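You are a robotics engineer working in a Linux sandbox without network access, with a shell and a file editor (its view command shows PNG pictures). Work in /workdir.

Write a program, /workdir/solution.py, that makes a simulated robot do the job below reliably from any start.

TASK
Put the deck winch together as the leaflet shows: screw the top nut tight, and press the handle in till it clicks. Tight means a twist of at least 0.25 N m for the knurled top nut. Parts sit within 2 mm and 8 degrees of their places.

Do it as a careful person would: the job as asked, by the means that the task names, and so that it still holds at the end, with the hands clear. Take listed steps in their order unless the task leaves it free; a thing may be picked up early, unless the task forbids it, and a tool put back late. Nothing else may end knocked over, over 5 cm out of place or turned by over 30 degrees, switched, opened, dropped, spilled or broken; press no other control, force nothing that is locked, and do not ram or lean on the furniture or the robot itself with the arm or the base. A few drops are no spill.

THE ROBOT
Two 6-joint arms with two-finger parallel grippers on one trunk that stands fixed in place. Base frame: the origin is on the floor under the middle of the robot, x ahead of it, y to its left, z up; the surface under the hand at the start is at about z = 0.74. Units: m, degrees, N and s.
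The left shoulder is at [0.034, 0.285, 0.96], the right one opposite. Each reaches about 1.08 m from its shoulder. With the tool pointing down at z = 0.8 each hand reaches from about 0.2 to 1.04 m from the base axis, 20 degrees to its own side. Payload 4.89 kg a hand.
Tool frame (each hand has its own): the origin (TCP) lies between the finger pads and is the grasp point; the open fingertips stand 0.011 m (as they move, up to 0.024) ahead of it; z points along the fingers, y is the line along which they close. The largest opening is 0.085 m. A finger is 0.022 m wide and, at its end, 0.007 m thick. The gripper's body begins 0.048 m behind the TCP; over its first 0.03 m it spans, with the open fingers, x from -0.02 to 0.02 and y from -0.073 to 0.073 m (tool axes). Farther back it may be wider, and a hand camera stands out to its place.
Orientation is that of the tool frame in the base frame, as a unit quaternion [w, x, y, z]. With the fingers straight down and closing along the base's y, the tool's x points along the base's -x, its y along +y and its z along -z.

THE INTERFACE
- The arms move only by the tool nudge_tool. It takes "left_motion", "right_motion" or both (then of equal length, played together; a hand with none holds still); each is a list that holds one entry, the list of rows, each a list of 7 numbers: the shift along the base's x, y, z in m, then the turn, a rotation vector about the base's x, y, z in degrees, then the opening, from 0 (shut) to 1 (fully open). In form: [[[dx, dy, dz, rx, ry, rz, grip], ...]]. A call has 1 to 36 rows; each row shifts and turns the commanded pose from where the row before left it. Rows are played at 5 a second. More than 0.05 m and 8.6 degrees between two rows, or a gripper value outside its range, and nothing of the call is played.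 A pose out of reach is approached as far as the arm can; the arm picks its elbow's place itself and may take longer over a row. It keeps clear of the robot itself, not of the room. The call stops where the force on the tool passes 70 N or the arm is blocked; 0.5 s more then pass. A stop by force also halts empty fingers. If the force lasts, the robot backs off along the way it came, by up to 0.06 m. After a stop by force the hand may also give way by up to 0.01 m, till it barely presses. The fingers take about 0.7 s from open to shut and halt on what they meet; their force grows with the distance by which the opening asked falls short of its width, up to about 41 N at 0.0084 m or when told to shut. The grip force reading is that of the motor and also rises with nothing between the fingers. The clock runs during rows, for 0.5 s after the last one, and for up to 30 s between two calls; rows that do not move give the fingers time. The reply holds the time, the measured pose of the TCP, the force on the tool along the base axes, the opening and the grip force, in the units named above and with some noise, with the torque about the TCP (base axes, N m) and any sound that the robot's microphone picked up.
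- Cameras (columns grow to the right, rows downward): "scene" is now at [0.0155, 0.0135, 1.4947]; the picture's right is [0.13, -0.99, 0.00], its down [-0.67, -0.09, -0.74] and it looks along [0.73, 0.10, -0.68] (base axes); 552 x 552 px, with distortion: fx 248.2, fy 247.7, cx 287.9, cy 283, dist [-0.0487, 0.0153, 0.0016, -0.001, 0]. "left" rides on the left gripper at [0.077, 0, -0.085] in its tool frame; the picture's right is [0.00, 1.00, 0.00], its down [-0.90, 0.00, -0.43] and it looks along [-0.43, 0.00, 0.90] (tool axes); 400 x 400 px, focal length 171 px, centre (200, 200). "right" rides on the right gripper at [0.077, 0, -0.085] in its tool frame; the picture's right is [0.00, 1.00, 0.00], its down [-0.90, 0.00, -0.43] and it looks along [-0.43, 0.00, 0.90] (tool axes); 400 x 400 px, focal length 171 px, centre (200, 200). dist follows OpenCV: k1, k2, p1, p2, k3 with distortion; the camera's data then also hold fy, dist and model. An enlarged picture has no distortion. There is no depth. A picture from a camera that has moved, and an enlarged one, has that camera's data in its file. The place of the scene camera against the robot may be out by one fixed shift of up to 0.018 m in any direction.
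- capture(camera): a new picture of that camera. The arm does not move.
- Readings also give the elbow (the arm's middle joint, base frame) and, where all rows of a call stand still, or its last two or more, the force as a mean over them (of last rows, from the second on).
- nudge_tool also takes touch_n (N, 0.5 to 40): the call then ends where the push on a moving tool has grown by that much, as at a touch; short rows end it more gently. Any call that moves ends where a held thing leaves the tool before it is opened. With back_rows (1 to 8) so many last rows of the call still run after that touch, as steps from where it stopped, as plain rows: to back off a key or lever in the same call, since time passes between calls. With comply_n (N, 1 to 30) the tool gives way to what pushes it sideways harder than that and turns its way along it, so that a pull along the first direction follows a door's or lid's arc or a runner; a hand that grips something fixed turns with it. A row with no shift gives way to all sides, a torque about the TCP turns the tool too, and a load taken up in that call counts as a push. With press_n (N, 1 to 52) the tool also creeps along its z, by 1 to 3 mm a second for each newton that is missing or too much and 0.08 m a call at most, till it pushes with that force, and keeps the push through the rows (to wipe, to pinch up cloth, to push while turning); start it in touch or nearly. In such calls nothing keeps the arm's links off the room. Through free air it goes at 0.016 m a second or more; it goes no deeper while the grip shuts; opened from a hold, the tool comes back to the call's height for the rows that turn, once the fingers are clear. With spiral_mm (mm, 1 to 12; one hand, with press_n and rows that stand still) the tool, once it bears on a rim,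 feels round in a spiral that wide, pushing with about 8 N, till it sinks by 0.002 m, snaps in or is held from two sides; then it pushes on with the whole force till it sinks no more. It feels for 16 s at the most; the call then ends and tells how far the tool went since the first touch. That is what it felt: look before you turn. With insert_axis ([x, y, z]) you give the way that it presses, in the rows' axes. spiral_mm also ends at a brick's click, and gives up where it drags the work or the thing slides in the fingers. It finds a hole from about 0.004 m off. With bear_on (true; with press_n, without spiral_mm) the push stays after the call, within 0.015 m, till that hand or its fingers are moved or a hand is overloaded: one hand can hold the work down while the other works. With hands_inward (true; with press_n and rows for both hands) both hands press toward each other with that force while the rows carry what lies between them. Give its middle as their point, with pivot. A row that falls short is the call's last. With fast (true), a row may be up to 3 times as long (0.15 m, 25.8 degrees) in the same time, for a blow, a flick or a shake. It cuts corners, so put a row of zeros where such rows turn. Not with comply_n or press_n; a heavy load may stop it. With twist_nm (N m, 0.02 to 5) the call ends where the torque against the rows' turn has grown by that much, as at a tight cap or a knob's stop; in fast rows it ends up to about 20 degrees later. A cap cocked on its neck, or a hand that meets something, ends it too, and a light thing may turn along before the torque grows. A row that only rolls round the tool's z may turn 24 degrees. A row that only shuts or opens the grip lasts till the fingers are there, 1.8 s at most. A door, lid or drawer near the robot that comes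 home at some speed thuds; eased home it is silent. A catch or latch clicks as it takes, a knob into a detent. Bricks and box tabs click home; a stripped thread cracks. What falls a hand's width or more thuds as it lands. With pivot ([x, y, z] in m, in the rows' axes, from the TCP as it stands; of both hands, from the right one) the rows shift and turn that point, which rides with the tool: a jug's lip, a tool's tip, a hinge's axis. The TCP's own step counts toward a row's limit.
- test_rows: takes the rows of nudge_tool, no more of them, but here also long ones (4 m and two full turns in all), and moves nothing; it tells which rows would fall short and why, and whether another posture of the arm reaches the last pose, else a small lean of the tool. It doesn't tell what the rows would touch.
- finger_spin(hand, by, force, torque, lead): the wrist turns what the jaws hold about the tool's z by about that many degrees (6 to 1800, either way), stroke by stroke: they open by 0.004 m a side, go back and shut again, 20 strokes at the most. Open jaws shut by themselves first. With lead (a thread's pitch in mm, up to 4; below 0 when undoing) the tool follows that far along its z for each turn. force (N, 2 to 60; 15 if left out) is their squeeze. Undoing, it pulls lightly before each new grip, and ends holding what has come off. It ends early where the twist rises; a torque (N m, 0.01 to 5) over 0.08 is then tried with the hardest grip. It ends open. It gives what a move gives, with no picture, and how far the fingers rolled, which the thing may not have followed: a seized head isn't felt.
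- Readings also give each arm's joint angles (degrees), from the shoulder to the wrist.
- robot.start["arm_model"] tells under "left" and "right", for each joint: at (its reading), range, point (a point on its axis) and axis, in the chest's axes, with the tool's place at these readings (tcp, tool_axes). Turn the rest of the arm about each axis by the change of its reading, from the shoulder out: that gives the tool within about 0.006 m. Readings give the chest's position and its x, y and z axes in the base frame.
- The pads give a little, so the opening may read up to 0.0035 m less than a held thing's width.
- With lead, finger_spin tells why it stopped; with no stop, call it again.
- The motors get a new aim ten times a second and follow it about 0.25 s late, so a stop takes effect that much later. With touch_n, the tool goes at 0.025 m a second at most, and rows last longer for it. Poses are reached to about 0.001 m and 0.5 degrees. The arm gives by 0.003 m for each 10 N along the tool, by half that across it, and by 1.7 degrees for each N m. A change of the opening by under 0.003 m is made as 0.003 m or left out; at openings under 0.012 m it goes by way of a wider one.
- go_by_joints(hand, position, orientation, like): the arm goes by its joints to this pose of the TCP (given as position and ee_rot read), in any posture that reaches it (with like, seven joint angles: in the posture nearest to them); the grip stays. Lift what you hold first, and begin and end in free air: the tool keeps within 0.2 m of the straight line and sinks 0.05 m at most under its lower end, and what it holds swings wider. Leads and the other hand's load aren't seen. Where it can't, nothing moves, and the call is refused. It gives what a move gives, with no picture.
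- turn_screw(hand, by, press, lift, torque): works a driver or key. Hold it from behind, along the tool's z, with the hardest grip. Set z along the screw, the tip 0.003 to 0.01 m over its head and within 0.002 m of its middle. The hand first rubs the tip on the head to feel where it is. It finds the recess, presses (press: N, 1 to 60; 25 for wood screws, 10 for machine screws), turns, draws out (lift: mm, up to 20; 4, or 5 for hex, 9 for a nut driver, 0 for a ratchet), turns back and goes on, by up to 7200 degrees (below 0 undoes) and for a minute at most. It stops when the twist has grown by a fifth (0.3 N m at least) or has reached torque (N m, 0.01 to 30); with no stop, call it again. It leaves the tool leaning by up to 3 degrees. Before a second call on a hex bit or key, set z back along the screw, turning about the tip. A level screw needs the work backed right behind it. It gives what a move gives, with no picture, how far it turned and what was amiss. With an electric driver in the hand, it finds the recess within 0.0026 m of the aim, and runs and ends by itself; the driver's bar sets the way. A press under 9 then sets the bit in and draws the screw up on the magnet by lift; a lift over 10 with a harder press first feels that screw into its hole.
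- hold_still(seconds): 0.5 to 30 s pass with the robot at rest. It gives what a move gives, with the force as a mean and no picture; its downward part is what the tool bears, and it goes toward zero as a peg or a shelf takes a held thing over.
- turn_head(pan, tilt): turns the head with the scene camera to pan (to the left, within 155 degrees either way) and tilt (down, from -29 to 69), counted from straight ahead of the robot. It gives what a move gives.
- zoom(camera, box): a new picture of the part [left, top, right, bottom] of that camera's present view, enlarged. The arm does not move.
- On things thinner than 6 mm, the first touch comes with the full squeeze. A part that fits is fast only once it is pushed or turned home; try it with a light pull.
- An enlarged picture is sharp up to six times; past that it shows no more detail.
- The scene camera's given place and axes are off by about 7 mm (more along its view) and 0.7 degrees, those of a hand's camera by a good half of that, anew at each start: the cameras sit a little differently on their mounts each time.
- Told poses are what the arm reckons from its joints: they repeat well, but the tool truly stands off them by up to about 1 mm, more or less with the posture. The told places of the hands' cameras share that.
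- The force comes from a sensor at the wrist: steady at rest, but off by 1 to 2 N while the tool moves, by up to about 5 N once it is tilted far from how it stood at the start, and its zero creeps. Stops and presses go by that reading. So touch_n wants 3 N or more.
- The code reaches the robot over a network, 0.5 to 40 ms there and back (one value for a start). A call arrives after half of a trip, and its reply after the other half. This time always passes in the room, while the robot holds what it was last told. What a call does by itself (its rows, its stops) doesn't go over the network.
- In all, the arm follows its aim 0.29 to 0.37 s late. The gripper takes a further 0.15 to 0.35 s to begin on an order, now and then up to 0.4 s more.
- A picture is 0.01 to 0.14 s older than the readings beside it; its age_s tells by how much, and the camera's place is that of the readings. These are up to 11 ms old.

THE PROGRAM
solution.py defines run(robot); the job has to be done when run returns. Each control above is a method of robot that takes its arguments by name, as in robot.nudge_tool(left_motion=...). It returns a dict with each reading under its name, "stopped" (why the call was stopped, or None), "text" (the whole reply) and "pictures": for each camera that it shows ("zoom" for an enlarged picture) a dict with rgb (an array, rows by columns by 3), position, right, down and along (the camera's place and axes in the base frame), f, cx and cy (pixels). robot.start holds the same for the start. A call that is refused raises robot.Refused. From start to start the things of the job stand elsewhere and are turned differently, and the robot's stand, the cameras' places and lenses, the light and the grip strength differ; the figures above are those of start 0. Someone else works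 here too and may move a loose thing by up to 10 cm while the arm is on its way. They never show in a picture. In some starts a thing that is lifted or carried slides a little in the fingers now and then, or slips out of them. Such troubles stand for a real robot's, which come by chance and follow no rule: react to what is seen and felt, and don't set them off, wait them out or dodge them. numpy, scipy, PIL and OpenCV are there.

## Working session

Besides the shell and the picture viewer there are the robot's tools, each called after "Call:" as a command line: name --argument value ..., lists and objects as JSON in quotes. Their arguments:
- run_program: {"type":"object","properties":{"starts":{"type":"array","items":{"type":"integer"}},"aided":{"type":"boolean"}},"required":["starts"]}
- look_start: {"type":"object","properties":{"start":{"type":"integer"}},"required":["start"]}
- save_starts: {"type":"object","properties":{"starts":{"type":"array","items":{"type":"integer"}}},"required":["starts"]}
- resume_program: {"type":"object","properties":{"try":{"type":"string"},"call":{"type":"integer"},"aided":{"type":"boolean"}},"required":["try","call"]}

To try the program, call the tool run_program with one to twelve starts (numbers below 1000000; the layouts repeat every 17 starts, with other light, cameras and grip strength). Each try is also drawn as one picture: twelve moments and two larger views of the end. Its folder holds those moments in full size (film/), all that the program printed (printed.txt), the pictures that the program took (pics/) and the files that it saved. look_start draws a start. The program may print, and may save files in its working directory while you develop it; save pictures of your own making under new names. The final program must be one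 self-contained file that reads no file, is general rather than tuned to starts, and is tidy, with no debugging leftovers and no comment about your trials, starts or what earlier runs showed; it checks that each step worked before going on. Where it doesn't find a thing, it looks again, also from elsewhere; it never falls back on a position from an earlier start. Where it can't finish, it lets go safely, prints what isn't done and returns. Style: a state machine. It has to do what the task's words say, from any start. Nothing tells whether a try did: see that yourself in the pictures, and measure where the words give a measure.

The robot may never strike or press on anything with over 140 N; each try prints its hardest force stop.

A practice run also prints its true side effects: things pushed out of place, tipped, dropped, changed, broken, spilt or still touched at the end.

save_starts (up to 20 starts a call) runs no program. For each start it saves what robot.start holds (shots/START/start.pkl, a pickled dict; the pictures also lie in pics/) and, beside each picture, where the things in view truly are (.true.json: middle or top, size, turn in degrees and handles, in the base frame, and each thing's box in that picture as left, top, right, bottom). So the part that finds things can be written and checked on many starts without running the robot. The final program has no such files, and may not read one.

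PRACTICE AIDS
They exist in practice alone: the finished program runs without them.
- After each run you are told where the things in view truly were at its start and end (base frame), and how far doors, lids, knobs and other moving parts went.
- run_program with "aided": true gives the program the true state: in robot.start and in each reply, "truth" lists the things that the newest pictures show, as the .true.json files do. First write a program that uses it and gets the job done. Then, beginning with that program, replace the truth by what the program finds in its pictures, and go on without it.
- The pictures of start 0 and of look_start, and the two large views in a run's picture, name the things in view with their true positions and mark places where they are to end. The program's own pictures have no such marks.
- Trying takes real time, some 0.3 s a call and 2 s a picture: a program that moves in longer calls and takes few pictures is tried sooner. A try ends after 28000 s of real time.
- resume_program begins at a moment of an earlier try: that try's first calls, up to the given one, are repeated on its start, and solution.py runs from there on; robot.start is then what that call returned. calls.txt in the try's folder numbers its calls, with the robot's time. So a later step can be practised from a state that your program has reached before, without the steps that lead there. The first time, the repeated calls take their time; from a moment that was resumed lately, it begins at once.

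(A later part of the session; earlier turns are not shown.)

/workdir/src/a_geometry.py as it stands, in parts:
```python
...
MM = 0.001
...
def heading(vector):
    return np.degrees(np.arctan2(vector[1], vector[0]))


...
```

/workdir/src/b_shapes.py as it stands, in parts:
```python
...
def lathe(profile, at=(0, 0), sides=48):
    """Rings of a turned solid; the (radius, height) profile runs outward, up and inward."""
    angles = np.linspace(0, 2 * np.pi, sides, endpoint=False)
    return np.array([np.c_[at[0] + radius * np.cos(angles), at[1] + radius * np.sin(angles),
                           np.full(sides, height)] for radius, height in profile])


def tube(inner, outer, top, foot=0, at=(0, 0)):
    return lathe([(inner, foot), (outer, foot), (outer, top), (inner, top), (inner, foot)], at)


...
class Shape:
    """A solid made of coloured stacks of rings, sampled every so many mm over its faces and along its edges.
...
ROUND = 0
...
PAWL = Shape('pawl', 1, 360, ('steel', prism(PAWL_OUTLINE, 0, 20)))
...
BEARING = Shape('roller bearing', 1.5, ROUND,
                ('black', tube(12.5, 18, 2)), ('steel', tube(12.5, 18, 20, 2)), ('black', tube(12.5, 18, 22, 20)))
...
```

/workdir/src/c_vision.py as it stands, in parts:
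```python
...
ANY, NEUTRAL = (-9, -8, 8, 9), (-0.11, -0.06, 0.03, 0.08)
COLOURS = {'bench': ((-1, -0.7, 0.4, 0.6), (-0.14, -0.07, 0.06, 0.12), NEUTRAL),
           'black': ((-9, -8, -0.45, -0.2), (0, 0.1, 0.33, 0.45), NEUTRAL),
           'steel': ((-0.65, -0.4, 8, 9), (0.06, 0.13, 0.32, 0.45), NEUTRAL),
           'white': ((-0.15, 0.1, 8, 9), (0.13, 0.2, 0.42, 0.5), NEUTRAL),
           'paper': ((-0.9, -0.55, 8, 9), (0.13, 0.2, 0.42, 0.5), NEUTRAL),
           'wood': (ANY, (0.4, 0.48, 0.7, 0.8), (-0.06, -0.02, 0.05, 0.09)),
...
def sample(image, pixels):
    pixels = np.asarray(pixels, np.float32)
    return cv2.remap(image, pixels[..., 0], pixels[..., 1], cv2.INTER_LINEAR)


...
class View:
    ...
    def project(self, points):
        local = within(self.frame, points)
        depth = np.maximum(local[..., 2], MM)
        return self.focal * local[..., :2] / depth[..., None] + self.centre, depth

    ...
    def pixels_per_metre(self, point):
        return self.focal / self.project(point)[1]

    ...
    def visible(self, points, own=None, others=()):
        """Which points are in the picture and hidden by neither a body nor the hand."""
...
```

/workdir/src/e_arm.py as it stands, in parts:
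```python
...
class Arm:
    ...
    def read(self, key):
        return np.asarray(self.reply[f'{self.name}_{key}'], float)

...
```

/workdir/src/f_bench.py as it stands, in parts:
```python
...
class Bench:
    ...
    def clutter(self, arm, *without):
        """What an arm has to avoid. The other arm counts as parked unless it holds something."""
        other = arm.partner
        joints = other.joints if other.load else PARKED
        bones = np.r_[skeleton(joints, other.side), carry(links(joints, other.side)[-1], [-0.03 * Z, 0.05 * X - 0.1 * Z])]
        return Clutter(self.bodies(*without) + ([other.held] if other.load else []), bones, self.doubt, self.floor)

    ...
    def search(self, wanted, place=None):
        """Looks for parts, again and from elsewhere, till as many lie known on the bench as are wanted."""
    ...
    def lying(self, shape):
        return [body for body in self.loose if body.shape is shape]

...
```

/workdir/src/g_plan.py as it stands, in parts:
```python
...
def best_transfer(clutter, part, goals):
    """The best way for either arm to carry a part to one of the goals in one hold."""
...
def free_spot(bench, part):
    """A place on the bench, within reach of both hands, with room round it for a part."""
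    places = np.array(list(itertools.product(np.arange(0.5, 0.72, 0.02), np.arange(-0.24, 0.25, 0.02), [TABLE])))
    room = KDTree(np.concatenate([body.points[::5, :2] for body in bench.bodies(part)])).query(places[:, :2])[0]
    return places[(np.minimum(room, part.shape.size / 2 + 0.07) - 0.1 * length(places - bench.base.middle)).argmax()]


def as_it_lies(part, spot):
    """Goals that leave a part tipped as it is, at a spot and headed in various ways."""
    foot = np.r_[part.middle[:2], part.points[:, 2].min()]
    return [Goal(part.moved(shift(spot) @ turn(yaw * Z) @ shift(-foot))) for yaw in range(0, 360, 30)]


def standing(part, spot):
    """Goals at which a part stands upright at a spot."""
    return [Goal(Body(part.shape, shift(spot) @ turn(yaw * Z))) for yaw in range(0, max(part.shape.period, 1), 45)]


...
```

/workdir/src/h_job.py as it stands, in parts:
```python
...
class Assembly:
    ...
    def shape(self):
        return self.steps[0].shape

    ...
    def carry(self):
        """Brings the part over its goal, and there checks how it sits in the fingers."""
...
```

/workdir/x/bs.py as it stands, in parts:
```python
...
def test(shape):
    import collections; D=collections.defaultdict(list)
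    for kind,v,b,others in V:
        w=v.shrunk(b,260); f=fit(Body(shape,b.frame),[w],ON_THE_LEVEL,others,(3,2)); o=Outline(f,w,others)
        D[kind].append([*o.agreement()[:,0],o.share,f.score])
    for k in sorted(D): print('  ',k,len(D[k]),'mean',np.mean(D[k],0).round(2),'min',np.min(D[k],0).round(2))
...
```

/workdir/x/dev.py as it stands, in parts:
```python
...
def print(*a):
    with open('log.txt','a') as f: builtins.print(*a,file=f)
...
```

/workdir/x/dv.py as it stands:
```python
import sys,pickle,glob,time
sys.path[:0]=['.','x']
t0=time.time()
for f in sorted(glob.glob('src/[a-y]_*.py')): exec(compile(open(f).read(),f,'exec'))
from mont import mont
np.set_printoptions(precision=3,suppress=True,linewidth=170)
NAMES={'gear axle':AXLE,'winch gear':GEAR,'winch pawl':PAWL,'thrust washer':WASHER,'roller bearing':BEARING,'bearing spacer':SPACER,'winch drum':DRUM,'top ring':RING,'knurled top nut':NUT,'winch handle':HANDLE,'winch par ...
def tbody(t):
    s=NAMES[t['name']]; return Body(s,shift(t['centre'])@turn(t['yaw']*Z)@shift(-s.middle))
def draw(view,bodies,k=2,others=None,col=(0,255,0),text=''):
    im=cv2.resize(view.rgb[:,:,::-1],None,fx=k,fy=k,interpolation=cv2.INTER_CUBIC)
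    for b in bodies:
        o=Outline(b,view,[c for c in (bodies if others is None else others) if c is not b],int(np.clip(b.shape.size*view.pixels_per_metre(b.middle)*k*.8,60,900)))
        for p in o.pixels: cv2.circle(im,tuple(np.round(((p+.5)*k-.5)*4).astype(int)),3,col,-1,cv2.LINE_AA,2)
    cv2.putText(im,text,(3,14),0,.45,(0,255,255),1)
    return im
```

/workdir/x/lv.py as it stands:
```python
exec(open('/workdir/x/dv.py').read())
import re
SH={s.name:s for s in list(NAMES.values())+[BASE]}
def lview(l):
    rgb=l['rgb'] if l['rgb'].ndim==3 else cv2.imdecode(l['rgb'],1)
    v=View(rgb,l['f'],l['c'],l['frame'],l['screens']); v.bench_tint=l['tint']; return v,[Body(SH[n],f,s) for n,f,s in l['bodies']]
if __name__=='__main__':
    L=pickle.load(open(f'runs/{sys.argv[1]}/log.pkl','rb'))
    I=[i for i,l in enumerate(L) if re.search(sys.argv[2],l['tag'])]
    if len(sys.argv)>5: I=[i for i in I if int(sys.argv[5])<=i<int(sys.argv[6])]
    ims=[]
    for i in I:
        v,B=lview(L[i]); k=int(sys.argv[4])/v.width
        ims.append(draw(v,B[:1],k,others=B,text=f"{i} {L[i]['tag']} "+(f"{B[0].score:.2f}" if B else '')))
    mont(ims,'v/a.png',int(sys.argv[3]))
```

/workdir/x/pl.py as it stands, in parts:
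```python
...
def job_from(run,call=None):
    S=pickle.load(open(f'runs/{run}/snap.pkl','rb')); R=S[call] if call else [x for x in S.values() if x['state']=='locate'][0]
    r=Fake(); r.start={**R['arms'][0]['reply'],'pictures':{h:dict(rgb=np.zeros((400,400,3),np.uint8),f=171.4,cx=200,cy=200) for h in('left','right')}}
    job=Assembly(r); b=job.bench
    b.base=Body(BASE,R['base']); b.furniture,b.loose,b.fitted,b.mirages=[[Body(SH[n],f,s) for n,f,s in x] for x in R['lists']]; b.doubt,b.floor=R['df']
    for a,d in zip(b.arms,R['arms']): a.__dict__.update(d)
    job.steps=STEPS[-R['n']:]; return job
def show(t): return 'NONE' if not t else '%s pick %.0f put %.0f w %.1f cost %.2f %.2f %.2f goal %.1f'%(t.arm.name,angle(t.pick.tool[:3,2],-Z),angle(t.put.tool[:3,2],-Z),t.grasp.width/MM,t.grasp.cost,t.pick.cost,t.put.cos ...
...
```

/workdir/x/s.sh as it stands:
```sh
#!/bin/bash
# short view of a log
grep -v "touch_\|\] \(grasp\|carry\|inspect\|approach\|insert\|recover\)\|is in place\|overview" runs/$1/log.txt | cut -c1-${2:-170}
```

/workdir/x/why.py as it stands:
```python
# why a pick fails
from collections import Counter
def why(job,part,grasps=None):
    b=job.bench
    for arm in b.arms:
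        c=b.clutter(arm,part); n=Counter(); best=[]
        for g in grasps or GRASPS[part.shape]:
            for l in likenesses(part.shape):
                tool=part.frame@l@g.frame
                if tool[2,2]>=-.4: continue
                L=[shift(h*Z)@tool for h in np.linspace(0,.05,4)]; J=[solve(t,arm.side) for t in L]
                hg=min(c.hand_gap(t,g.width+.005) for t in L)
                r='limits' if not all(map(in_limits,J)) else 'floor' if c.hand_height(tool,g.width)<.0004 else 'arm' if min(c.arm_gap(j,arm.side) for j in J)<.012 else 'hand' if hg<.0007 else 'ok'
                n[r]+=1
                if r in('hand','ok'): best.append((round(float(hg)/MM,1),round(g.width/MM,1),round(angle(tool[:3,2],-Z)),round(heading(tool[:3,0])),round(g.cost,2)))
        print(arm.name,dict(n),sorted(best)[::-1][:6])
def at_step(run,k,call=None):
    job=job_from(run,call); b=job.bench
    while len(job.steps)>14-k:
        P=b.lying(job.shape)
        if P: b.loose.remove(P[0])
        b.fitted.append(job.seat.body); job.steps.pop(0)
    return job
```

```bash
cd /workdir && cat > /tmp/t.py <<'EOF'
exec(open('/workdir/x/bs.py').read())
ring=lathe([(15.2,22)])[0]*MM
seen=set()
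for l,(kind,v,b,others) in zip(S,V):
    key=(l['run'].split(':')[0],kind,l['arm'])
    if key in seen or not l['run'].startswith('014'): continue
    seen.add(key)
    P=carry(b.frame,ring); P=P[v.visible(P,None,others)]
    if len(P): t=sample(v.tint,v.project(P)[0][None])[0]-v.bench_tint; print(l['run'],l['arm'][0],kind,np.median(t,0).round(2),v.bench_tint.round(2),'%.2f'%b.score,v.width,int(b.shape.size*v.pixels_per_metre(b.middle)))
EOF
python /tmp/t.py
```

```text
014_start0:96 l table-top [-0.59  0.21 -0.03] [ 4.98 -0.29  0.03] 0.59 400 232
014_start0:97 r table-obl [-0.32  0.22 -0.03] [ 4.83 -0.26  0.02] 0.59 400 223
014_start0:104 l seat-obl [-0.62  0.31 -0.03] [ 4.98 -0.29  0.03] 0.66 400 257
014_start0:105 l seat-top [-0.81  0.27 -0.03] [ 4.98 -0.29  0.03] 0.52 400 172
014_start10:83 r table-top [-0.7   0.21 -0.02] [ 4.88 -0.21  0.03] 0.56 400 232
014_start10:84 r table-obl [-0.42  0.22 -0.03] [ 4.88 -0.21  0.03] 0.56 400 232
014_start10:87 r seat-obl [-0.61  0.31 -0.03] [ 4.88 -0.21  0.03] 0.69 400 258
014_start10:97 l seat-obl [-0.31  1.07 -0.26] [ 4.86 -0.27  0.03] 0.83 400 248
014_start11:78 r table-top [-0.59  0.22 -0.03] [ 4.96 -0.35  0.02] 0.61 400 232
014_start11:79 l table-obl [-0.29  0.22 -0.03] [ 4.83 -0.38  0.02] 0.61 400 218
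014_start11:84 l seat-obl [-0.6   0.43 -0.03] [ 4.83 -0.38  0.02] 0.58 400 258
014_start11:85 l table-top [-0.2   1.15 -0.38] [ 4.83 -0.38  0.02] 0.99 400 221
014_start11:86 r table-obl [ 0.06  0.02 -0.  ] [ 4.96 -0.35  0.02] 0.99 400 221
014_start13:75 r table-top [-0.55  0.22 -0.03] [ 4.93 -0.4   0.03] 0.54 400 232
014_start13:76 r table-obl [-0.18  0.23 -0.03] [ 4.93 -0.4   0.03] 0.54 400 232
014_start13:79 r seat-obl [-0.63  0.37 -0.03] [ 4.93 -0.4   0.03] 0.57 400 251
014_start13:80 r seat-top [-0.72  0.27 -0.03] [ 4.93 -0.4   0.03] 0.00 400 232
014_start15:99 r table-top [-0.63  0.21 -0.03] [ 5.   -0.32  0.04] 0.52 400 232
014_start15:100 r table-obl [-0.55  0.23 -0.03] [ 5.   -0.32  0.04] 0.52 400 232
014_start15:103 r seat-obl [-0.71  0.31 -0.03] [ 5.   -0.32  0.04] 0.64 400 254
014_start15:109 r seat-top [-0.5   1.14 -0.37] [ 5.   -0.32  0.04] 0.94 400 153
014_start16:80 l table-top [-0.54  0.23 -0.03] [ 4.75 -0.49  0.04] 0.66 400 232
014_start16:81 r table-obl [-0.49  0.23 -0.03] [ 4.97 -0.43  0.02] 0.66 400 229
014_start16:84 r seat-obl [-0.55  0.25 -0.03] [ 4.97 -0.43  0.02] 0.70 400 260
014_start16:85 r table-top [-0.19  1.2  -0.4 ] [ 4.97 -0.43  0.02] 1.02 400 221
014_start16:90 r seat-top [-0.43  1.16 -0.37] [ 4.97 -0.43  0.02] 0.88 400 207
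014_start3:72 l table-top [-0.63  0.22 -0.02] [ 4.93 -0.33  0.04] 0.63 400 232
014_start3:73 l table-obl [-0.38  0.22 -0.03] [ 4.93 -0.33  0.04] 0.63 400 232
014_start3:76 l seat-obl [-0.64  0.29 -0.03] [ 4.93 -0.33  0.04] 0.69 400 255
014_start5:78 l table-top [-0.64  0.22 -0.03] [ 4.97 -0.37  0.03] 0.52 400 232
014_start5:79 l table-obl [-0.25  0.22 -0.03] [ 4.97 -0.37  0.03] 0.52 400 233
014_start5:82 l seat-obl [-0.62  0.31 -0.03] [ 4.97 -0.37  0.03] 0.66 400 248
014_start5:83 l seat-top [-0.8   0.27 -0.03] [ 4.97 -0.37  0.03] 0.00 400 220
014_start5:116 r table-top [-0.63  0.21 -0.02] [ 5.05 -0.36  0.03] 0.57 400 232
014_start5:117 r table-obl [-0.48  0.22 -0.03] [ 5.05 -0.36  0.03] 0.57 400 232
014_start7:72 r table-top [-0.68  0.23 -0.02] [ 4.82 -0.28  0.04] 0.61 400 232
014_start7:73 r table-obl [-0.41  0.23 -0.03] [ 4.82 -0.28  0.04] 0.61 400 232
014_start7:76 r seat-obl [-0.72  0.3  -0.03] [ 4.82 -0.28  0.04] 0.72 400 256
014_start7:81 l seat-obl [-0.44  1.03 -0.22] [ 4.9  -0.25  0.04] 0.88 400 249
014_start8:72 l table-top [-0.54  0.21 -0.03] [ 4.79 -0.26  0.02] 0.57 400 232
014_start8:73 l table-obl [-0.26  0.21 -0.03] [ 4.79 -0.26  0.02] 0.57 400 231
014_start8:76 l seat-obl [-0.58  0.32 -0.02] [ 4.79 -0.26  0.02] 0.70 400 259
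014_start8:77 l seat-top [-0.66  0.25 -0.03] [ 4.79 -0.26  0.02] 0.00 400 232
014_start8:110 r table-top [-0.65  0.2  -0.02] [ 5.09 -0.29  0.01] 0.54 400 232
014_start8:111 r table-obl [-0.53  0.24 -0.03] [ 5.09 -0.29  0.01] 0.54 400 232
```

```bash
cd /workdir && sed -i 's/^V=\[\]/S=[l for l in S if l["bodies"][0][0]=="roller bearing"]; V=[]/' x/bs.py && cat > /tmp/t.py <<'EOF'
exec(open('/workdir/x/bs.py').read())
COLOURS['charcoal']=((-9,-8,-0.2,0.05),(0.05,0.14,0.42,0.55),NEUTRAL)
COLOURS['dark']=((-9,-8,-0.3,0.0),(-0.2,-0.1,0.45,0.6),NEUTRAL)
def mk(c,d,t=2,ro=17.4,ri=13,R=18,r=12.5): return Shape('roller bearing',1.5,ROUND,(c,tube(r,R,t)),(c,tube(r,R,22,22-t)),(d,lathe([(ro,t),(ro,22-t)])),(d,lathe([(ri,22-t),(ri,t)])))
test(BEARING); print('new'); test(mk('charcoal','steel')); print('r13'); test(mk('charcoal','steel',r=13,ri=13.3));print('t2.5'); test(mk('charcoal','steel',t=2.6))
for r in 12.5,13: print('plain',r); test(Shape('b',1.5,ROUND,('dark',tube(r,18,22))))
EOF
python /tmp/t.py;  x/s.sh 014_start16 150 | grep -v "\] locate" | awk '/study bearing sp/{f=1} f' | head -30; x/s.sh 013_start6 150 | grep -A8 "DROP 318"
```

```text
   seat-obl 16 mean [0.5  0.31 0.81 0.29] min [0.39 0.2  0.78 0.25]
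   seat-top 4 mean [0.67 0.32 0.76 0.38] min [0.62 0.25 0.74 0.31]
   table-obl 30 mean [0.67 0.62 0.8  0.57] min [0.57 0.41 0.76 0.45]
   table-top 29 mean [0.68 0.6  0.71 0.57] min [0.59 0.5  0.69 0.49]
new
   seat-obl 16 mean [0.5  0.53 0.74 0.4 ] min [0.46 0.44 0.68 0.36]
   seat-top 4 mean [0.63 0.62 0.67 0.55] min [0.57 0.59 0.65 0.5 ]
   table-obl 30 mean [0.74 0.66 0.76 0.64] min [0.67 0.58 0.7  0.59]
   table-top 29 mean [0.66 0.88 0.65 0.73] min [0.53 0.8  0.6  0.62]
r13
   seat-obl 16 mean [0.53 0.54 0.75 0.43] min [0.49 0.45 0.65 0.37]
   seat-top 4 mean [0.66 0.63 0.68 0.57] min [0.6  0.6  0.66 0.51]
   table-obl 30 mean [0.75 0.67 0.77 0.66] min [0.68 0.57 0.71 0.57]
   table-top 29 mean [0.56 0.89 0.66 0.64] min [0.47 0.8  0.61 0.52]
t2.5
   seat-obl 16 mean [0.49 0.51 0.74 0.39] min [0.43 0.43 0.69 0.35]
   seat-top 4 mean [0.62 0.61 0.68 0.53] min [0.55 0.53 0.68 0.45]
   table-obl 30 mean [0.74 0.67 0.76 0.65] min [0.68 0.58 0.66 0.58]
   table-top 29 mean [0.65 0.88 0.66 0.73] min [0.6  0.8  0.61 0.65]
plain 12.5
   seat-obl 16 mean [0.54 0.47 0.99 0.4 ] min [0.48 0.34 0.95 0.34]
   seat-top 4 mean [0.74 0.64 0.99 0.63] min [0.68 0.63 0.99 0.58]
   table-obl 30 mean [0.78 0.94 0.96 0.89] min [0.71 0.82 0.91 0.78]
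   table-top 29 mean [0.77 0.99 0.99 0.91] min [0.68 0.95 0.96 0.83]
plain 13
   seat-obl 16 mean [0.56 0.47 0.99 0.41] min [0.51 0.33 0.95 0.34]
   seat-top 4 mean [0.77 0.71 0.99 0.71] min [0.73 0.67 0.99 0.66]
   table-obl 30 mean [0.79 0.94 0.95 0.89] min [0.69 0.77 0.92 0.76]
   table-top 29 mean [0.66 0.99 0.98 0.81] min [0.55 0.96 0.95 0.7 ]
   study bearing spacer 1.02 [ 624.1 -468.8  746. ] yaw -33 tilt 0 err [0.1 0.2 0. ] tt 0
   plan right pick lean 0 put lean 0 w 34.0 cost 0.00 0.00 0.33 goal 0.0 
   load True 0.89 [-0.05  0.14 -0.03  0.09 -1.74  0.02] nominal err [-0.6  0.4  0.3] tt 0
   280 press_=9 spiral=2 [-0.53 -0.62  0.07  0.35 -0.69 -0.38] F [0.6 0.1 0.8] M [ 0.06 -0.08  0.  ] w 33.7 50.4 ['the right tool went since the first
   sits False 0.80 [ 0.    0.   -2.97  0.24  0.03  0.75] err [-0.1  0.4  0. ] tt 0
Setback: the bearing spacer does not show in its seat.
   study bearing spacer 0.88 [ 689.7 -149.8  822.7] yaw -26 tilt 0 err [-0.3  0.2 -0.3] tt 0
   study roller bearing 0.60 [ 563.5 -154.8  751. ] yaw -52 tilt 0 err [0.5 0.2 0. ] tt 0
   plan left pick lean 0 put lean 0 w 36.0 cost 0.00 0.00 0.01 goal 0.0 
   DROP 300 stopped in row 12 (left hand): the held  [0.6895, -0.1499, 0.9271] [0.4614, -0.4742, 1.1286] 0.0245 0.0415
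Setback: the roller bearing slipped out of the hand.
   301  [67.17 37.9  84.31 -0.24  0.1  59.97] F [ 0.1 -1.1  0.7] M [ 0.14 -0.01 -0.01] w 24.5 0.1 ['heard: thud, thud']
   study None err [-0.1  0.4 34. ] tt 0
Setback: the roller bearing is not where it was seen.
[302 t773 r857 c83] search roller bearing
   known roller bearing 0.53 [ 783.6 -376.8  767.2] yaw 104 tilt 88 err [  93.6 -226.8  -38.8] tt 0
   study None err [  93.6 -226.8  -38.8] tt 0
Setback: the roller bearing is not where it was seen.
[341 t860 r969 c104] search roller bearing
Setback: no roller bearing is in sight.
[419 t1052 r1196 c146] search roller bearing
   known roller bearing 0.49 [ 773.3 -335.   782.3] yaw 103 tilt 88 err [  83.3 -185.   -23.7] tt 0
   study None err [  83.3 -185.   -23.7] tt 0
Setback: the roller bearing is not where it was seen.
[427 t1068 r1216 c151] search roller bearing
   known roller bearing 0.57 [ 778.5 -355.6  783.2] yaw 103 tilt 88 err [  88.5 -205.6  -22.8] tt 0
   study None err [  88.5 -205.6  -22.8] tt 0
Setback: the roller bearing is not where it was seen.
[443 t1102 r1259 c161] search roller bearing
   known roller bearing 0.48 [ 786.3 -385.5  776.9] yaw -73 tilt 91 err [  96.3 -235.5  -29.1] tt 0
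   DROP 318 stopped in row 6 (left hand): the held t [0.7028, 0.0541, 0.9103] [0.4611, -0.4737, 1.1274] 0.024 0.0432
Setback: the roller bearing slipped out of the hand.
[320 t814 r741 c68] search roller bearing
   known roller bearing 0.59 [649.9  59.5 751. ] yaw 8 tilt 0 err [-0.1  0.5  0. ] tt 0
[324 t820 r747 c70] locate roller bearing
   study roller bearing 0.62 [649.8  59.4 751. ] yaw -63 tilt 0 err [-0.2  0.4  0. ] tt 0
   plan left pick lean 0 put lean 0 w 36.0 cost 0.00 0.00 0.00 goal 0.0 
   load True 0.77 [ 0.37 -0.3   0.26 -0.08  0.74 -0.02] nominal err [-0.   0.3  0.2] tt 0
   sits True 0.77 [ 0.    0.    0.22  0.09  1.64 -1.06] err [0.3 0.5 0. ] tt 0
```

```bash
cd /workdir && x/s.sh 014_start12 160 | awk '/DROP/{f=1} f' | head -48; grep -h "pawl 0\.[4-7]\|axle 0\.[4-7]" runs/014_*/log.txt | grep study; grep -B8 -A6 "sits False 0.00" runs/014_*/log.txt | cut -c6-170 | head -30
```

```text
   DROP 175 stopped in row 20 (right hand): the held [0.4611, 0.4737, 1.1286] [0.6062, 0.0021, 0.9715] 0.0353 0.0065
Setback: the pawl slipped out of the hand.
[175 t441 r517 c63] search pawl
   known pawl 0.87 [ 748.  -298.2  745.4] yaw 169 tilt 91 err [ 0.  -0.2  0.4] tt 90
[209 t518 r590 c78] locate pawl
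   study pawl 0.82 [ 677.6 -137.1  750. ] yaw -61 tilt 0 err [-0.4 -0.1  0. ] tt 0
   plan right pick lean 20 put lean 20 w 17.6 cost 0.43 0.06 0.49 goal 0.0 
   load True 0.91 [-0.25 -0.09 -0.18 -0.6  -0.15 -1.06] nominal err [ 0.2 -0.6  0.4] tt 0
   sits False 0.92 [-0.   -0.    3.05  3.38 -1.22  1.24] err [ 0.1 -0.2  0. ] tt 0
Setback: the pawl does not show in its seat.
[227 t561 r629 c81] locate pawl
   study pawl 0.90 [673.5  -4.5 774. ] yaw -89 tilt 0 err [ 0.5 -0.5  0. ] tt 0
[232 t578 r642 c82] locate pawl
   study pawl 0.97 [ 748.  -298.2  744.9] yaw 169 tilt 89 err [ 0.  -0.2 -0.1] tt 90
[237 t594 r657 c86] make_room pawl
   study handle 0.92 [ 698.3 -411.1  754.3] yaw -106 tilt 89 err [-0.7 -0.1 -0.7] tt 88
   plan right pick lean 1 put lean 1 w 12.0 cost 0.00 0.19 0.05 goal 0.0 
[248 t623 r682 c87] set_down pawl
[252 t631 r688 c87] locate pawl
   study pawl 0.97 [ 748.  -298.3  745. ] yaw 169 tilt 90 err [-0.  -0.3  0. ] tt 90
[256 t642 r701 c91] make_room pawl
Setback: no hand gets at the pawl.
[256 t642 r701 c91] locate pawl
   study pawl 0.97 [ 747.9 -298.2  745. ] yaw 169 tilt 90 err [-0.1 -0.2  0. ] tt 90
[260 t655 r717 c95] make_room pawl
Setback: no hand gets at the pawl.
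[260 t655 r717 c95] locate pawl
   study pawl 0.98 [ 747.8 -298.1  744.9] yaw 169 tilt 89 err [-0.2 -0.1 -0.1] tt 90
[264 t667 r733 c99] make_room pawl
Setback: no hand gets at the pawl.
[264 t667 r733 c99] locate pawl
   study pawl 0.98 [ 747.9 -298.2  744.8] yaw 169 tilt 89 err [-0.1 -0.2 -0.2] tt 90
[268 t680 r751 c103] make_room pawl
Setback: no hand gets at the pawl.
[268 t680 r751 c103] locate pawl
   study pawl 0.97 [ 747.8 -298.1  745.3] yaw 169 tilt 89 err [-0.2 -0.1  0.3] tt 90
[272 t692 r767 c107] make_room pawl
Setback: no hand gets at the pawl.
[272 t692 r767 c107] locate pawl
   study pawl 0.98 [ 748.  -298.3  744.7] yaw 169 tilt 90 err [ 0.  -0.3 -0.3] tt 90
[276 t705 r784 c111] make_room pawl
Setback: no hand gets at the pawl.
[276 t705 r784 c111] locate pawl
   study pawl 0.97 [ 747.8 -298.4  744.8] yaw 169 tilt 89 err [-0.2 -0.4 -0.2] tt 90
[280 t717 r801 c115] make_room pawl
Setback: no hand gets at the pawl.
[280 t717 r801 c115] locate pawl
   study pawl 0.96 [ 747.7 -298.3  744.8] yaw 169 tilt 89 err [-0.3 -0.3 -0.2] tt 90
   study gear axle 0.69 [783.5  65.4 761.1] yaw 165 tilt 79 err [-0.5  0.4  0.1] tt 80
   study gear axle 0.59 [785.8  65.3 759. ] yaw -131 tilt 90 err [-0.2  1.3 -0. ] tt 90
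   study gear axle 0.65 [620.4 -40.4 745. ] yaw -132 tilt 90 err [ 0.4  0.6 -0. ] tt 90
   study pawl 0.73 [972.1  71.9 750. ] yaw 109 tilt 0 err [ 0.1 -0.1  0. ] tt 0
   study pawl 0.76 [972.1  72.  750. ] yaw 109 tilt 0 err [0.1 0.  0. ] tt 0
   study pawl 0.78 [972.   71.8 750. ] yaw 109 tilt 0 err [ 0.  -0.2  0. ] tt 0
   study gear axle 0.79 [747.6 297.  754. ] yaw 151 tilt 0 err [0.6 1.  0. ] tt 0
   study pawl 0.79 [ 627.8 -284.9  750. ] yaw 110 tilt 0 err [0.8 0.1 0. ] tt 0
   study pawl 0.71 [839.7 -51.  750. ] yaw 94 tilt 0 err [-0.3 -0.   0. ] tt 0
   study gear axle 0.75 [494.3 100.  754. ] yaw -108 tilt 0 err [0.3 1.  0. ] tt 0
014_start13/log.txt-   173 touch_=6 [ 0.1   0.09  0.69  0.14  0.14 -0.16] F [ 0.3 -0.7  0.8] M [0.09 0.05 0.02] w 33.6 0.0 
014_start13/log.txt-[175 t456 r518 c60] carry pawl
014_start13/log.txt-   load True 0.93 [-90.24 -80.84  55.73   0.12  -0.11  -2.75] nominal err [ 0.3 -0.2 -0.6] tt 0
014_start13/log.txt-[177 t460 r523 c60] insert pawl
014_start13/log.txt-   178 touch_=4 [ 0.37 -0.17 11.27  0.11  0.12  0.14] F [0.  1.1 0.3] M [-0.15  0.01  0.03] w 17.7 40.6 
014_start13/log.txt-   179 touch_=4 [ 0.67 -0.07  4.67  0.11  0.12  0.14] F [0.2 0.5 0.7] M [-0.08  0.05  0.03] w 17.7 40.6 
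014_start13/log.txt-   180 touch_=4 [-0.03  0.03  0.17  0.11  0.12  0.14] F [0.2 0.  0.6] M [-0.01  0.03  0.02] w 17.7 40.6 ['stopped in row 9 (right hand): TOUCH']
014_start13/log.txt-[182 t471 r532 c60] inspect pawl
014_start13/log.txt:   sits False 0.00 [0. 0. 0. 0. 0. 0.] err [0.1 0.1 0. ] tt 0
014_start13/log.txt-Setback: the pawl does not show in its seat.
014_start13/log.txt-[183 t471 r532 c60] locate pawl
014_start13/log.txt-   study pawl 0.85 [722.6 -53.9 774. ] yaw -89 tilt 0 err [-0.4  0.1  0. ] tt 0
014_start13/log.txt-The pawl is in place.
014_start13/log.txt-[188 t488 r545 c61] locate pawl
014_start13/log.txt-   study pawl 0.71 [839.7 -51.  750. ] yaw 94 tilt 0 err [-0.3 -0.   0. ] tt 0

014_start16/log.txt-   188 touch_=6 [-0.14  0.71  0.64 -0.1   0.07  0.17] F [-0.3  0.   0. ] M [ 0.   -0.06  0.01] w 34.0 0.1 
014_start16/log.txt-[190 t476 r531 c63] carry pawl
014_start16/log.txt-   load True 0.99 [  68.4  -181.42   56.31   -1.41    0.1   140.09] nominal err [-0.   0.9 -0.4] tt 0
014_start16/log.txt-[192 t483 r539 c63] insert pawl
014_start16/log.txt-   193 touch_=4 [-0.35 -0.53 11.18  0.02  0.02 -0.09] F [-0.5  0.  -0.2] M [ 0.   -0.08  0.01] w 17.7 50.4 
014_start16/log.txt-   194 touch_=4 [ 0.04 -0.33  4.79  0.02  0.02 -0.09] F [-0.6 -0.1 -0.2] M [ 0.03 -0.14  0.01] w 17.7 50.9 
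014_start16/log.txt-   195 touch_=4 [ 0.34 -0.13  0.09  0.02  0.02 -0.09] F [-0.3 -0.7  0.5] M [ 0.09 -0.07  0.01] w 17.7 51.3 ['stopped in row 8 (right hand): TOUCH
014_start16/log.txt-[197 t494 r548 c63] inspect pawl
014_start16/log.txt:   sits False 0.00 [0. 0. 0. 0. 0. 0.] err [-0.1  0.1  0. ] tt 0
014_start16/log.txt-Setback: the pawl does not show in its seat.
014_start16/log.txt-[198 t494 r548 c63] locate pawl
014_start16/log.txt-   study pawl 0.85 [ 722.5 -153.9  774. ] yaw -91 tilt 0 err [-0.5  0.1  0. ] tt 0
014_start16/log.txt-The pawl is in place.
014_start16/log.txt-[202 t503 r556 c64] locate pawl
```

```bash
cd /workdir && cat > /tmp/t.py <<'EOF'
exec(open('/workdir/x/pl.py').read()); exec(open('/workdir/x/why.py').read())
job=job_from('014_start12',260); b=job.bench
for x in b.furniture+[b.base]: print(x.shape.name,(x.middle/MM).round(),round(heading(x.frame[:3,0])),round(x.score,2))
p=b.lying(PAWL)[0]; print(p.frame); why(job,p)
spot=free_spot(b,p); print(spot)
cl={a:b.clutter(a,p) for a in b.arms}
H=standing(p,spot)
for h in H: t=best_transfer(cl,h.body,[job.seat]); h.cost=1+t.cost; print(show(t))
for h in as_it_lies(p,spot): print(' lies',show(best_transfer(cl,h.body,H)))
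EOF
python /tmp/t.py;  python x/lv.py 014_start12 'locate#(25[4-6])' 2 450
```

```text
parts board [660. 215. 753.] -90 0.47
leaflet [842. 363. 872.] 90 0.33
leaflet [ 895. -307.  872.] -86 0.17
handle rest [ 714. -295.  754.] -103 0.95
base [640.   0. 807.] 0 0.0
[[-0.979  0.061  0.192  0.75 ]
 [ 0.191 -0.021  0.981 -0.309]
 [ 0.064  0.998  0.009  0.745]
 [ 0.     0.     0.     1.   ]]
left {'limits': 92, 'floor': 20} []
right {'floor': 75, 'limits': 34, 'hand': 2, 'ok': 1} [(5.4, 20.0, 1, 169, 0.88), (0.5, 20.0, 15, 169, 1.08), (0.4, 20.0, 1, 169, 0.77)]
[0.5  0.12 0.74]
left pick 0 put 0 w 17.6 cost 0.00 0.14 0.65 goal 0.0
left pick 10 put 10 w 17.6 cost 0.17 0.09 0.38 goal 0.0
left pick 10 put 10 w 17.6 cost 0.17 0.07 0.38 goal 0.0
right pick 10 put 10 w 17.6 cost 0.17 0.02 0.38 goal 0.0
right pick 0 put 0 w 17.6 cost 0.00 0.10 0.65 goal 0.0
right pick 0 put 0 w 17.6 cost 0.00 0.19 0.65 goal 0.0
right pick 0 put 0 w 17.6 cost 0.17 0.28 0.45 goal 0.0
left pick 0 put 0 w 17.6 cost 0.00 0.23 0.65 goal 0.0
 lies NONE
 lies NONE
 lies NONE
 lies NONE
 lies NONE
 lies NONE
 lies NONE
 lies NONE
 lies NONE
 lies NONE
 lies NONE
 lies NONE
```

View /workdir/v/a.png

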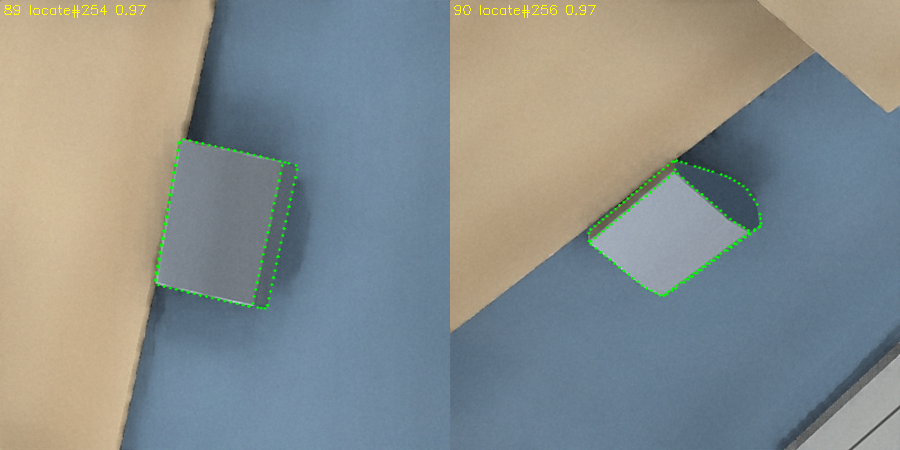

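```bash
cd /workdir && python - <<'EOF'
import glob,re
for f in sorted(glob.glob('runs/01[34]_*/log.txt')):
    L=open(f).read().split('\n')
    for i,l in enumerate(L):
        if 'DROP' in l:
            pre=[x for x in L[:i] if ' study ' in x][-1]; st=[x for x in L[:i] if x.startswith('[')][-1]
            post=[x for x in L[i:] if ' study ' in x or 'known' in x][:1]
            P=re.findall(r'\[[^\]]*\]',l)
            print(f[5:-8],st.split('] ')[1],re.search(r'row \d+',l)[0],re.search(r'\[.*?\]',pre)[0],P[0 if 'left hand' in l else 1],'->',post[0][9:].split(' err')[0])
EOF
grep -h Setback runs/014_start{0,3,7,10,11,15}/log.txt | sort | uniq -c; grep -h "load False" runs/01[34]*/log.txt
```

```text
013_start1 carry gear axle row 9 [ 634.4 -161.7  754. ] [0.7486, -0.0698, 0.9114] -> gear axle 1.07 [ 671.8 -113.8  754. ] yaw 3 tilt 0
013_start1 grasp pawl row 5 [ 883.8 -172.1  750. ] [0.8879, -0.1711, 0.8187] -> pawl 1.00 [ 896.6 -167.1  750. ] yaw -154 tilt 0
013_start1 grasp drum row 7 [ 625.1 -383.1  784. ] [0.6251, -0.3832, 0.8738] -> drum 0.77 [ 621.6 -375.5  784. ] yaw 9 tilt 0
013_start10 grasp gear axle row 6 [679.3   5.9 754. ] [0.6736, 0.0047, 0.826] -> gear axle 0.80 [684.6  25.7 746.7] yaw -14 tilt 90
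013_start6 grasp thrust washer row 3 [881.2 321.  763.5] [0.8754, 0.3206, 0.7874] -> thrust washer 0.87 [880.2 314.7 764.4] yaw 74 tilt 27
013_start6 carry roller bearing row 6 [681.   53.4 751. ] [0.7028, 0.0541, 0.9103] -> roller bearing 0.59 [649.9  59.5 751. ] yaw 8 tilt 0
014_start0 carry gear axle row 11 [671.8  81.8 754. ] [0.7872, 0.0594, 0.9031] -> gear axle 0.68 [783.8  65.4 761.6] yaw -105 tilt 94
014_start0 carry gear axle row 17 [796.6  88.2 753.7] [0.5862, -0.0329, 0.8521] -> gear axle 0.59 [785.8  65.3 759. ] yaw -131 tilt 90 
014_start0 carry handle row 30 [890.7 -87.5 757. ] [0.5548, -0.02, 0.8004] -> handle 1.00 [537.   -6.5 753.9] yaw 169 tilt 91
014_start0 carry handle row 9 [537.2  -6.5 753.4] [0.4333, 0.0039, 1.0308] -> handle 0.98 [506.9 -43.8 753.4] yaw 150 tilt 90
014_start0 grasp handle row 6 [539.5  -0.1 753.5] [0.4869, -0.0686, 0.8162] -> handle 0.98 [540.   -1.8 754.1] yaw -149 tilt 90
014_start11 carry gear axle row 15 [747.6 297.  754. ] [0.7875, 0.0235, 0.9091] -> gear axle 0.94 [791.8  80.  766. ] yaw -13 tilt 0
014_start12 carry pawl row 20 [500.1  39.8 750. ] [0.6062, 0.0021, 0.9715] -> pawl 0.87 [ 748.  -298.2  745.4] yaw 169 tilt 91
014_start16 carry pawl row 6 [536.5 -84.2 750. ] [0.6649, -0.1333, 0.9567] -> pawl 1.10 [ 625.  -110.7  764. ] yaw -87 tilt 0
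014_start16 carry roller bearing row 12 [ 563.5 -154.8  751. ] [0.6895, -0.1499, 0.9271] -> None
      2 Setback: no camera gets a view of the place.
      2 Setback: the bearing spacer does not show in its seat.
      1 Setback: the fingers did not close on the gear axle.
      2 Setback: the gear axle slipped out of the hand.
      3 Setback: the handle slipped out of the hand.
      3 Setback: the left arm was stopped on its way: the arm fell short.
      2 Setback: the pawl does not show in its seat.
      1 Setback: the roller bearing does not show in its seat.
      1 Setback: the top nut slipped out of the hand.
      5 Setback: there is no clear way for the left arm.
   load False 0.38 [-0.11  0.03 -0.09  0.57 -0.65 -0.39] nominal err [0.1 0.4 0.3] tt 0
   load False 0.72 [-0.89  0.26 -0.59  0.47 -4.32 -0.3 ] nominal err [0.1 0.5 0.7] tt 0
   load False 0.60 [-0.45 -0.62 -0.3   0.18 -4.5  -0.07] nominal err [ 1.4 -0.5  0.6] tt 0
```

```bash
cd /workdir && x/s.sh 014_start0 150 | grep -v "\] locate" | awk '/study handle/{f=1} f' | head -40; for s in 3 7 10 11 15; do echo == $s; x/s.sh 014_start$s 110 | grep -v "\] locate" | awk '/study handle/{f=1} f' | grep -v "^\["; done
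```

```text
   study handle 0.90 [890.7 -87.5 757. ] yaw 83 tilt 101 err [ 0.7  0.5 -0. ] tt 103
   plan right pick lean 18 put lean 18 w 12.0 cost 0.48 0.32 0.08 goal 3.8 handle 0.90 [540.   -0.  756.8] yaw 173 tilt 101
   DROP 469 stopped in row 30 (right hand): the held [0.4612, 0.4728, 1.1276] [0.5548, -0.02, 0.8004] 0.058 0.0
Setback: the handle slipped out of the hand.
[469 t1458 r1701 c199] search handle
   known handle 1.00 [537.   -6.5 753.9] yaw 169 tilt 91 err [-0.   0.5 -1.1] tt 88
   study handle 0.89 [537.2  -6.5 753.4] yaw 169 tilt 89 err [ 0.2  0.5 -1.6] tt 88
   plan right pick lean 54 put lean 35 w 26.4 cost 1.18 0.22 0.01 goal 1.3 handle 0.00 [752.   66.6 907.5] yaw 120 tilt 0
   DROP 484 stopped in row 9 (right hand): the held  [0.4613, 0.4728, 1.1276] [0.4333, 0.0039, 1.0308] 0.058 0.0145
Setback: the handle slipped out of the hand.
[484 t1496 r1735 c209] search handle
   known handle 0.98 [506.9 -43.8 753.4] yaw 150 tilt 90 err [-0.1  0.2 -1.6] tt 88
   study handle 0.95 [507.3 -43.8 754.5] yaw 149 tilt 88 err [ 0.3  0.2 -0.5] tt 88
   plan left pick lean 2 put lean 2 w 12.0 cost 0.00 0.01 0.12 goal 2.5 handle 0.95 [540.   -0.  754.6] yaw -151 tilt 88
[500 t1550 r1785 c227] set_down handle
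   study handle 0.96 [539.5  -0.1 753.5] yaw -151 tilt 90 err [ 0.5  0.9 -1.5] tt 88
   plan left pick lean 55 put lean 35 w 26.4 cost 1.18 0.12 0.19 goal 0.0 
   DROP 514 stopped in row 6 (left hand): the held t [0.4869, -0.0686, 0.8162] [0.4613, -0.4733, 1.1285] 0.0145 0.0145
Setback: the handle slipped out of the hand.
[514 t1583 r1806 c228] search handle
   known handle 0.98 [540.   -1.8 754.1] yaw -149 tilt 90 err [ 0.   0.2 -0.9] tt 88
   study handle 0.95 [540.4  -1.8 753.6] yaw -149 tilt 89 err [ 0.4  0.2 -1.4] tt 88
   plan left pick lean 54 put lean 35 w 26.4 cost 1.18 0.11 0.34 goal 0.0 
[529 t1624 r1839 c236] gauge handle
Setback: no camera gets a view of the place.
[532 t1630 r1849 c240] put_aside handle
[534 t1645 r1859 c240] set_down handle
   study handle 0.92 [540.    0.1 754. ] yaw -179 tilt 89 err [ 0.   0.1 -1. ] tt 88
   plan left pick lean 54 put lean 35 w 26.4 cost 1.18 0.29 0.84 goal 0.0 
[549 t1683 r1885 c242] gauge handle
Setback: no camera gets a view of the place.
[552 t1689 r1894 c246] put_aside handle
[554 t1703 r1905 c246] set_down handle
   study handle 0.94 [539.5  -0.5 754.3] yaw -89 tilt 89 err [-0.5  0.5 -0.7] tt 88
   plan right pick lean 54 put lean 35 w 26.4 cost 1.18 0.10 0.07 goal 0.0 
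[570 t1750 r1936 c248] gauge handle
   gauged 0.71 [-2.09  0.14  2.49  2.56 -1.8   2.11] err [ 0.4  0.1 -0.1] tt 2
   583 press_=9 spiral=2 [-0.45 -3.65 -2.58  1.67 -0.51  0.53] F [ 0.  -2.   2.4] M [0.12 0.11 0.15] w 26.4 40.3 ['the right tool went since the first
   study handle 0.85 [790.5 -76.9 908. ] yaw -90 tilt 0 err [ 0.5  0.1 -1. ] tt 0
[589 t1797 r1980 c253] press_handle handle
== 3
   study handle 0.87 [ 759.5 -248.8  789. ] yaw -94 tilt 11 err [-0.5  0.2 -0. ] tt 11
   plan right pick lean 11 put lean 0 w 26.4 cost 0.60 0.08 0.03 goal 0.0 
   gauged 0.73 [-0.25  0.14 -0.32  0.18 -0.39  0.03] err [-0.3  1.5  0.5] tt 0
   study handle 0.82 [740.3 -26.4 908.1] yaw -90 tilt 0 err [ 0.3  0.6 -0.9] tt 0
   373 press_=20 [740.05  53.03 920.43] F [-2.7 -1.8 18.6] M [-0.03  0.1   0.  ] w 0.0 33.9 
   374 press_=35 [739.55  52.83 919.13] F [-5.3 -2.9 35.4] M [-0.18  0.12 -0.01] w 0.0 33.6 ['heard: snap']
   375 SHORT [ 26.  51.  47.  98.  90. -65.] [  0.2    0.1  -18.2   -0.     0.49   0.  ] F [-0.3  0.   0. ] M 
   study handle 0.88 [740.4 -26.2 907.7] yaw -90 tilt 0 err [ 0.4  0.8 -0.3] tt 0
The winch is together, its nut is tight and its handle has clicked in.
== 7
   study handle 0.85 [ 807.2 -404.   788.9] yaw -81 tilt 10 err [ 1.2 -0.  -0.1] tt 10
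   plan right pick lean 10 put lean 0 w 26.4 cost 0.60 0.12 0.01 goal 0.0 
   360 SHORT [ 51.  26.  78. 132. 121.  43.] [4.32 6.87 1.28 0.38 0.51 0.29] F [-1.2  0.3 -0.1] M [ 0.01 -0.14
Setback: the left arm was stopped on its way: the arm fell short.
   study handle 0.86 [ 501.2 -240.5  780.1] yaw -111 tilt 8 err [ 1.2  0.5 -0.9] tt 8
   plan right pick lean 8 put lean 0 w 20.5 cost 0.00 0.18 0.16 goal 0.0 
   gauged 0.68 [ 0.06  0.47 -2.03  0.15  0.05  0.27] err [-0.2 -0.   0.5] tt 0
   study handle 0.90 [ 741.  -176.2  908.8] yaw -90 tilt 0 err [ 0.   0.8 -0.2] tt 0
   401 press_=20 [740.57 -98.07 920.51] F [-2.6  1.2 19.7] M [ 0.05 -0.01 -0.02] w 0.0 41.0 
   402 press_=35 [740.37 -98.07 919.41] F [-4.4  2.9 33.6] M [ 0.11  0.06 -0.01] w 0.0 41.1 ['heard: snap']
   403 SHORT [ 28.  56.  37.  93.  90. -62.] [  0.    -0.2  -19.8    0.08   0.57  -0.  ] F [-0.8  0.   0.1] M 
   study handle 0.86 [ 740.8 -176.3  907.5] yaw -90 tilt 0 err [ 0.8  0.7 -0.5] tt 0
The winch is together, its nut is tight and its handle has clicked in.
== 10
   study handle 0.91 [ 619.6 -126.9  754.1] yaw 73 tilt 90 err [-0.4  0.1 -0.9] tt 88
   plan left pick lean 1 put lean 1 w 12.0 cost 0.00 0.15 0.02 goal 3.6 handle 0.91 [540.  -60.  754.2] yaw 13
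   study handle 0.91 [538.6 -60.7 753.9] yaw 134 tilt 90 err [-0.4 -0.7 -1.1] tt 88
   plan right pick lean 55 put lean 35 w 26.4 cost 1.18 0.06 0.01 goal 1.3 handle 0.00 [751.7  16.1 907.5] yaw
   gauged 0.76 [ 1.19 -0.06 -0.58  0.42 -1.9   0.56] err [ 1.1 -0.3 -0.3] tt 2
   study handle 0.80 [751.6  16.5 908.6] yaw 120 tilt 0 err [-0.4 -0.5 -0.4] tt 0
   459 twist_=1 [  88.27 -127.1   -39.59  -30.11   16.64   57.77] F [ 0.8 -2.5  4.3] M [-0.21  0.4   0.  ] w 3
   study handle 0.88 [ 789.  -126.6  908.7] yaw -91 tilt 0 err [-0.  -0.6 -0.3] tt 0
   469 press_=20 [790.33 -47.95 920.58] F [ 2.7 -1.7 20.4] M [0.09 0.41 0.02] w 0.0 38.7 
   470 press_=35 [790.13 -48.05 919.48] F [-3.2 -3.5 35.2] M [0.05 0.54 0.02] w 0.0 38.2 ['heard: snap']
   471 SHORT [ 18.  49.  49.  99.  90. -72.] [  0.3   -0.3  -19.1   -0.     0.65  -0.  ] F [ 2.3 -0.9  0.1] M 
   study handle 0.87 [ 789.1 -127.1  908. ] yaw -91 tilt 0 err [ 0.1 -0.1 -0. ] tt 0
The winch is together, its nut is tight and its handle has clicked in.
== 11
   study handle 0.91 [ 726.7 -155.1  754.1] yaw 141 tilt 88 err [ 0.7 -0.1 -0.9] tt 88
   plan left pick lean 2 put lean 2 w 12.0 cost 0.00 0.02 0.02 goal 3.6 handle 0.91 [540.  -60.  754.8] yaw 14
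   study handle 0.94 [539.6 -60.6 754. ] yaw 141 tilt 90 err [ 0.6 -0.6 -1. ] tt 88
   plan right pick lean 55 put lean 35 w 26.4 cost 1.18 0.10 0.01 goal 1.3 handle 0.00 [751.8  16.4 907.5] yaw
   gauged 0.80 [ 0.66  0.2   0.7   0.5  -1.52  0.26] err [ 1.  -0.3 -0. ] tt 2
   study handle 0.82 [752.   16.2 908.5] yaw 120 tilt 0 err [ 1.   0.2 -0.5] tt 0
   434 twist_=1 [  89.43 -127.49  -41.51  -30.88   17.63   57.33] F [-0.5 -1.8  0.1] M [-0.05  0.09  0.  ] w 3
   study handle 0.84 [ 790.1 -126.4  909. ] yaw -90 tilt 0 err [ 0.1  0.6 -0. ] tt 0
   444 press_=20 [790.27 -47.76 920.67] F [-3.2 -1.4 19.7] M [-0.1   0.12 -0.02] w 0.0 30.7 
   445 press_=35 [790.07 -48.16 919.47] F [-9.3 -2.8 33.4] M [-0.17  0.18 -0.04] w 0.0 30.9 ['heard: snap']
   446 SHORT [ 18.  49.  50.  99.  90. -72.] [  0.4    0.3  -18.5   -0.     0.16   0.  ] F [ 0.3  0.2 -0.5] M 
   study handle 0.88 [ 789.7 -126.6  907.5] yaw -90 tilt 0 err [ 0.7  0.4 -0.5] tt 0
The winch is together, its nut is tight and its handle has clicked in.
== 15
   study handle 0.94 [ 577.5 -104.9  754.1] yaw 98 tilt 89 err [-0.5  0.1 -0.9] tt 88
   plan right pick lean 43 put lean 46 w 26.4 cost 1.37 0.54 0.04 goal 1.3 handle 0.00 [651.7 -83.7 907.5] yaw
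   gauged 0.77 [ 0.5  -0.32  0.75  0.2  -1.45  0.22] err [ 0.7  0.2 -1.2] tt 1
   study handle 0.81 [651.3 -83.2 908.7] yaw 120 tilt 0 err [ 0.3 -0.2 -0.3] tt 0
   446 twist_=1 [  91.04 -127.05  -40.08  -40.57   23.19   56.71] F [ 0.1 -0.1  1.3] M [-0.13 -0.05 -0.03] w 3
   study handle 0.88 [ 690.1 -226.6  908.7] yaw -90 tilt 0 err [ 0.1  0.4 -0.3] tt 0
   457 press_=20 [ 689.57 -148.3   919.08] F [-2.6  2.7 19. ] M [0.12 0.23 0.01] w 0.0 32.0 ['heard: snap']
   458 SHORT [ 33.  54.  39.  94.  90. -57.] [ -0.08  -0.01 -11.     0.     0.     0.  ] F [ 0.  -0.4 -1.1] M 
   study handle 0.86 [ 689.8 -226.8  907.2] yaw -90 tilt 0 err [-0.2  0.2 -0.8] tt 0
The winch is together, its nut is tight and its handle has clicked in.
```

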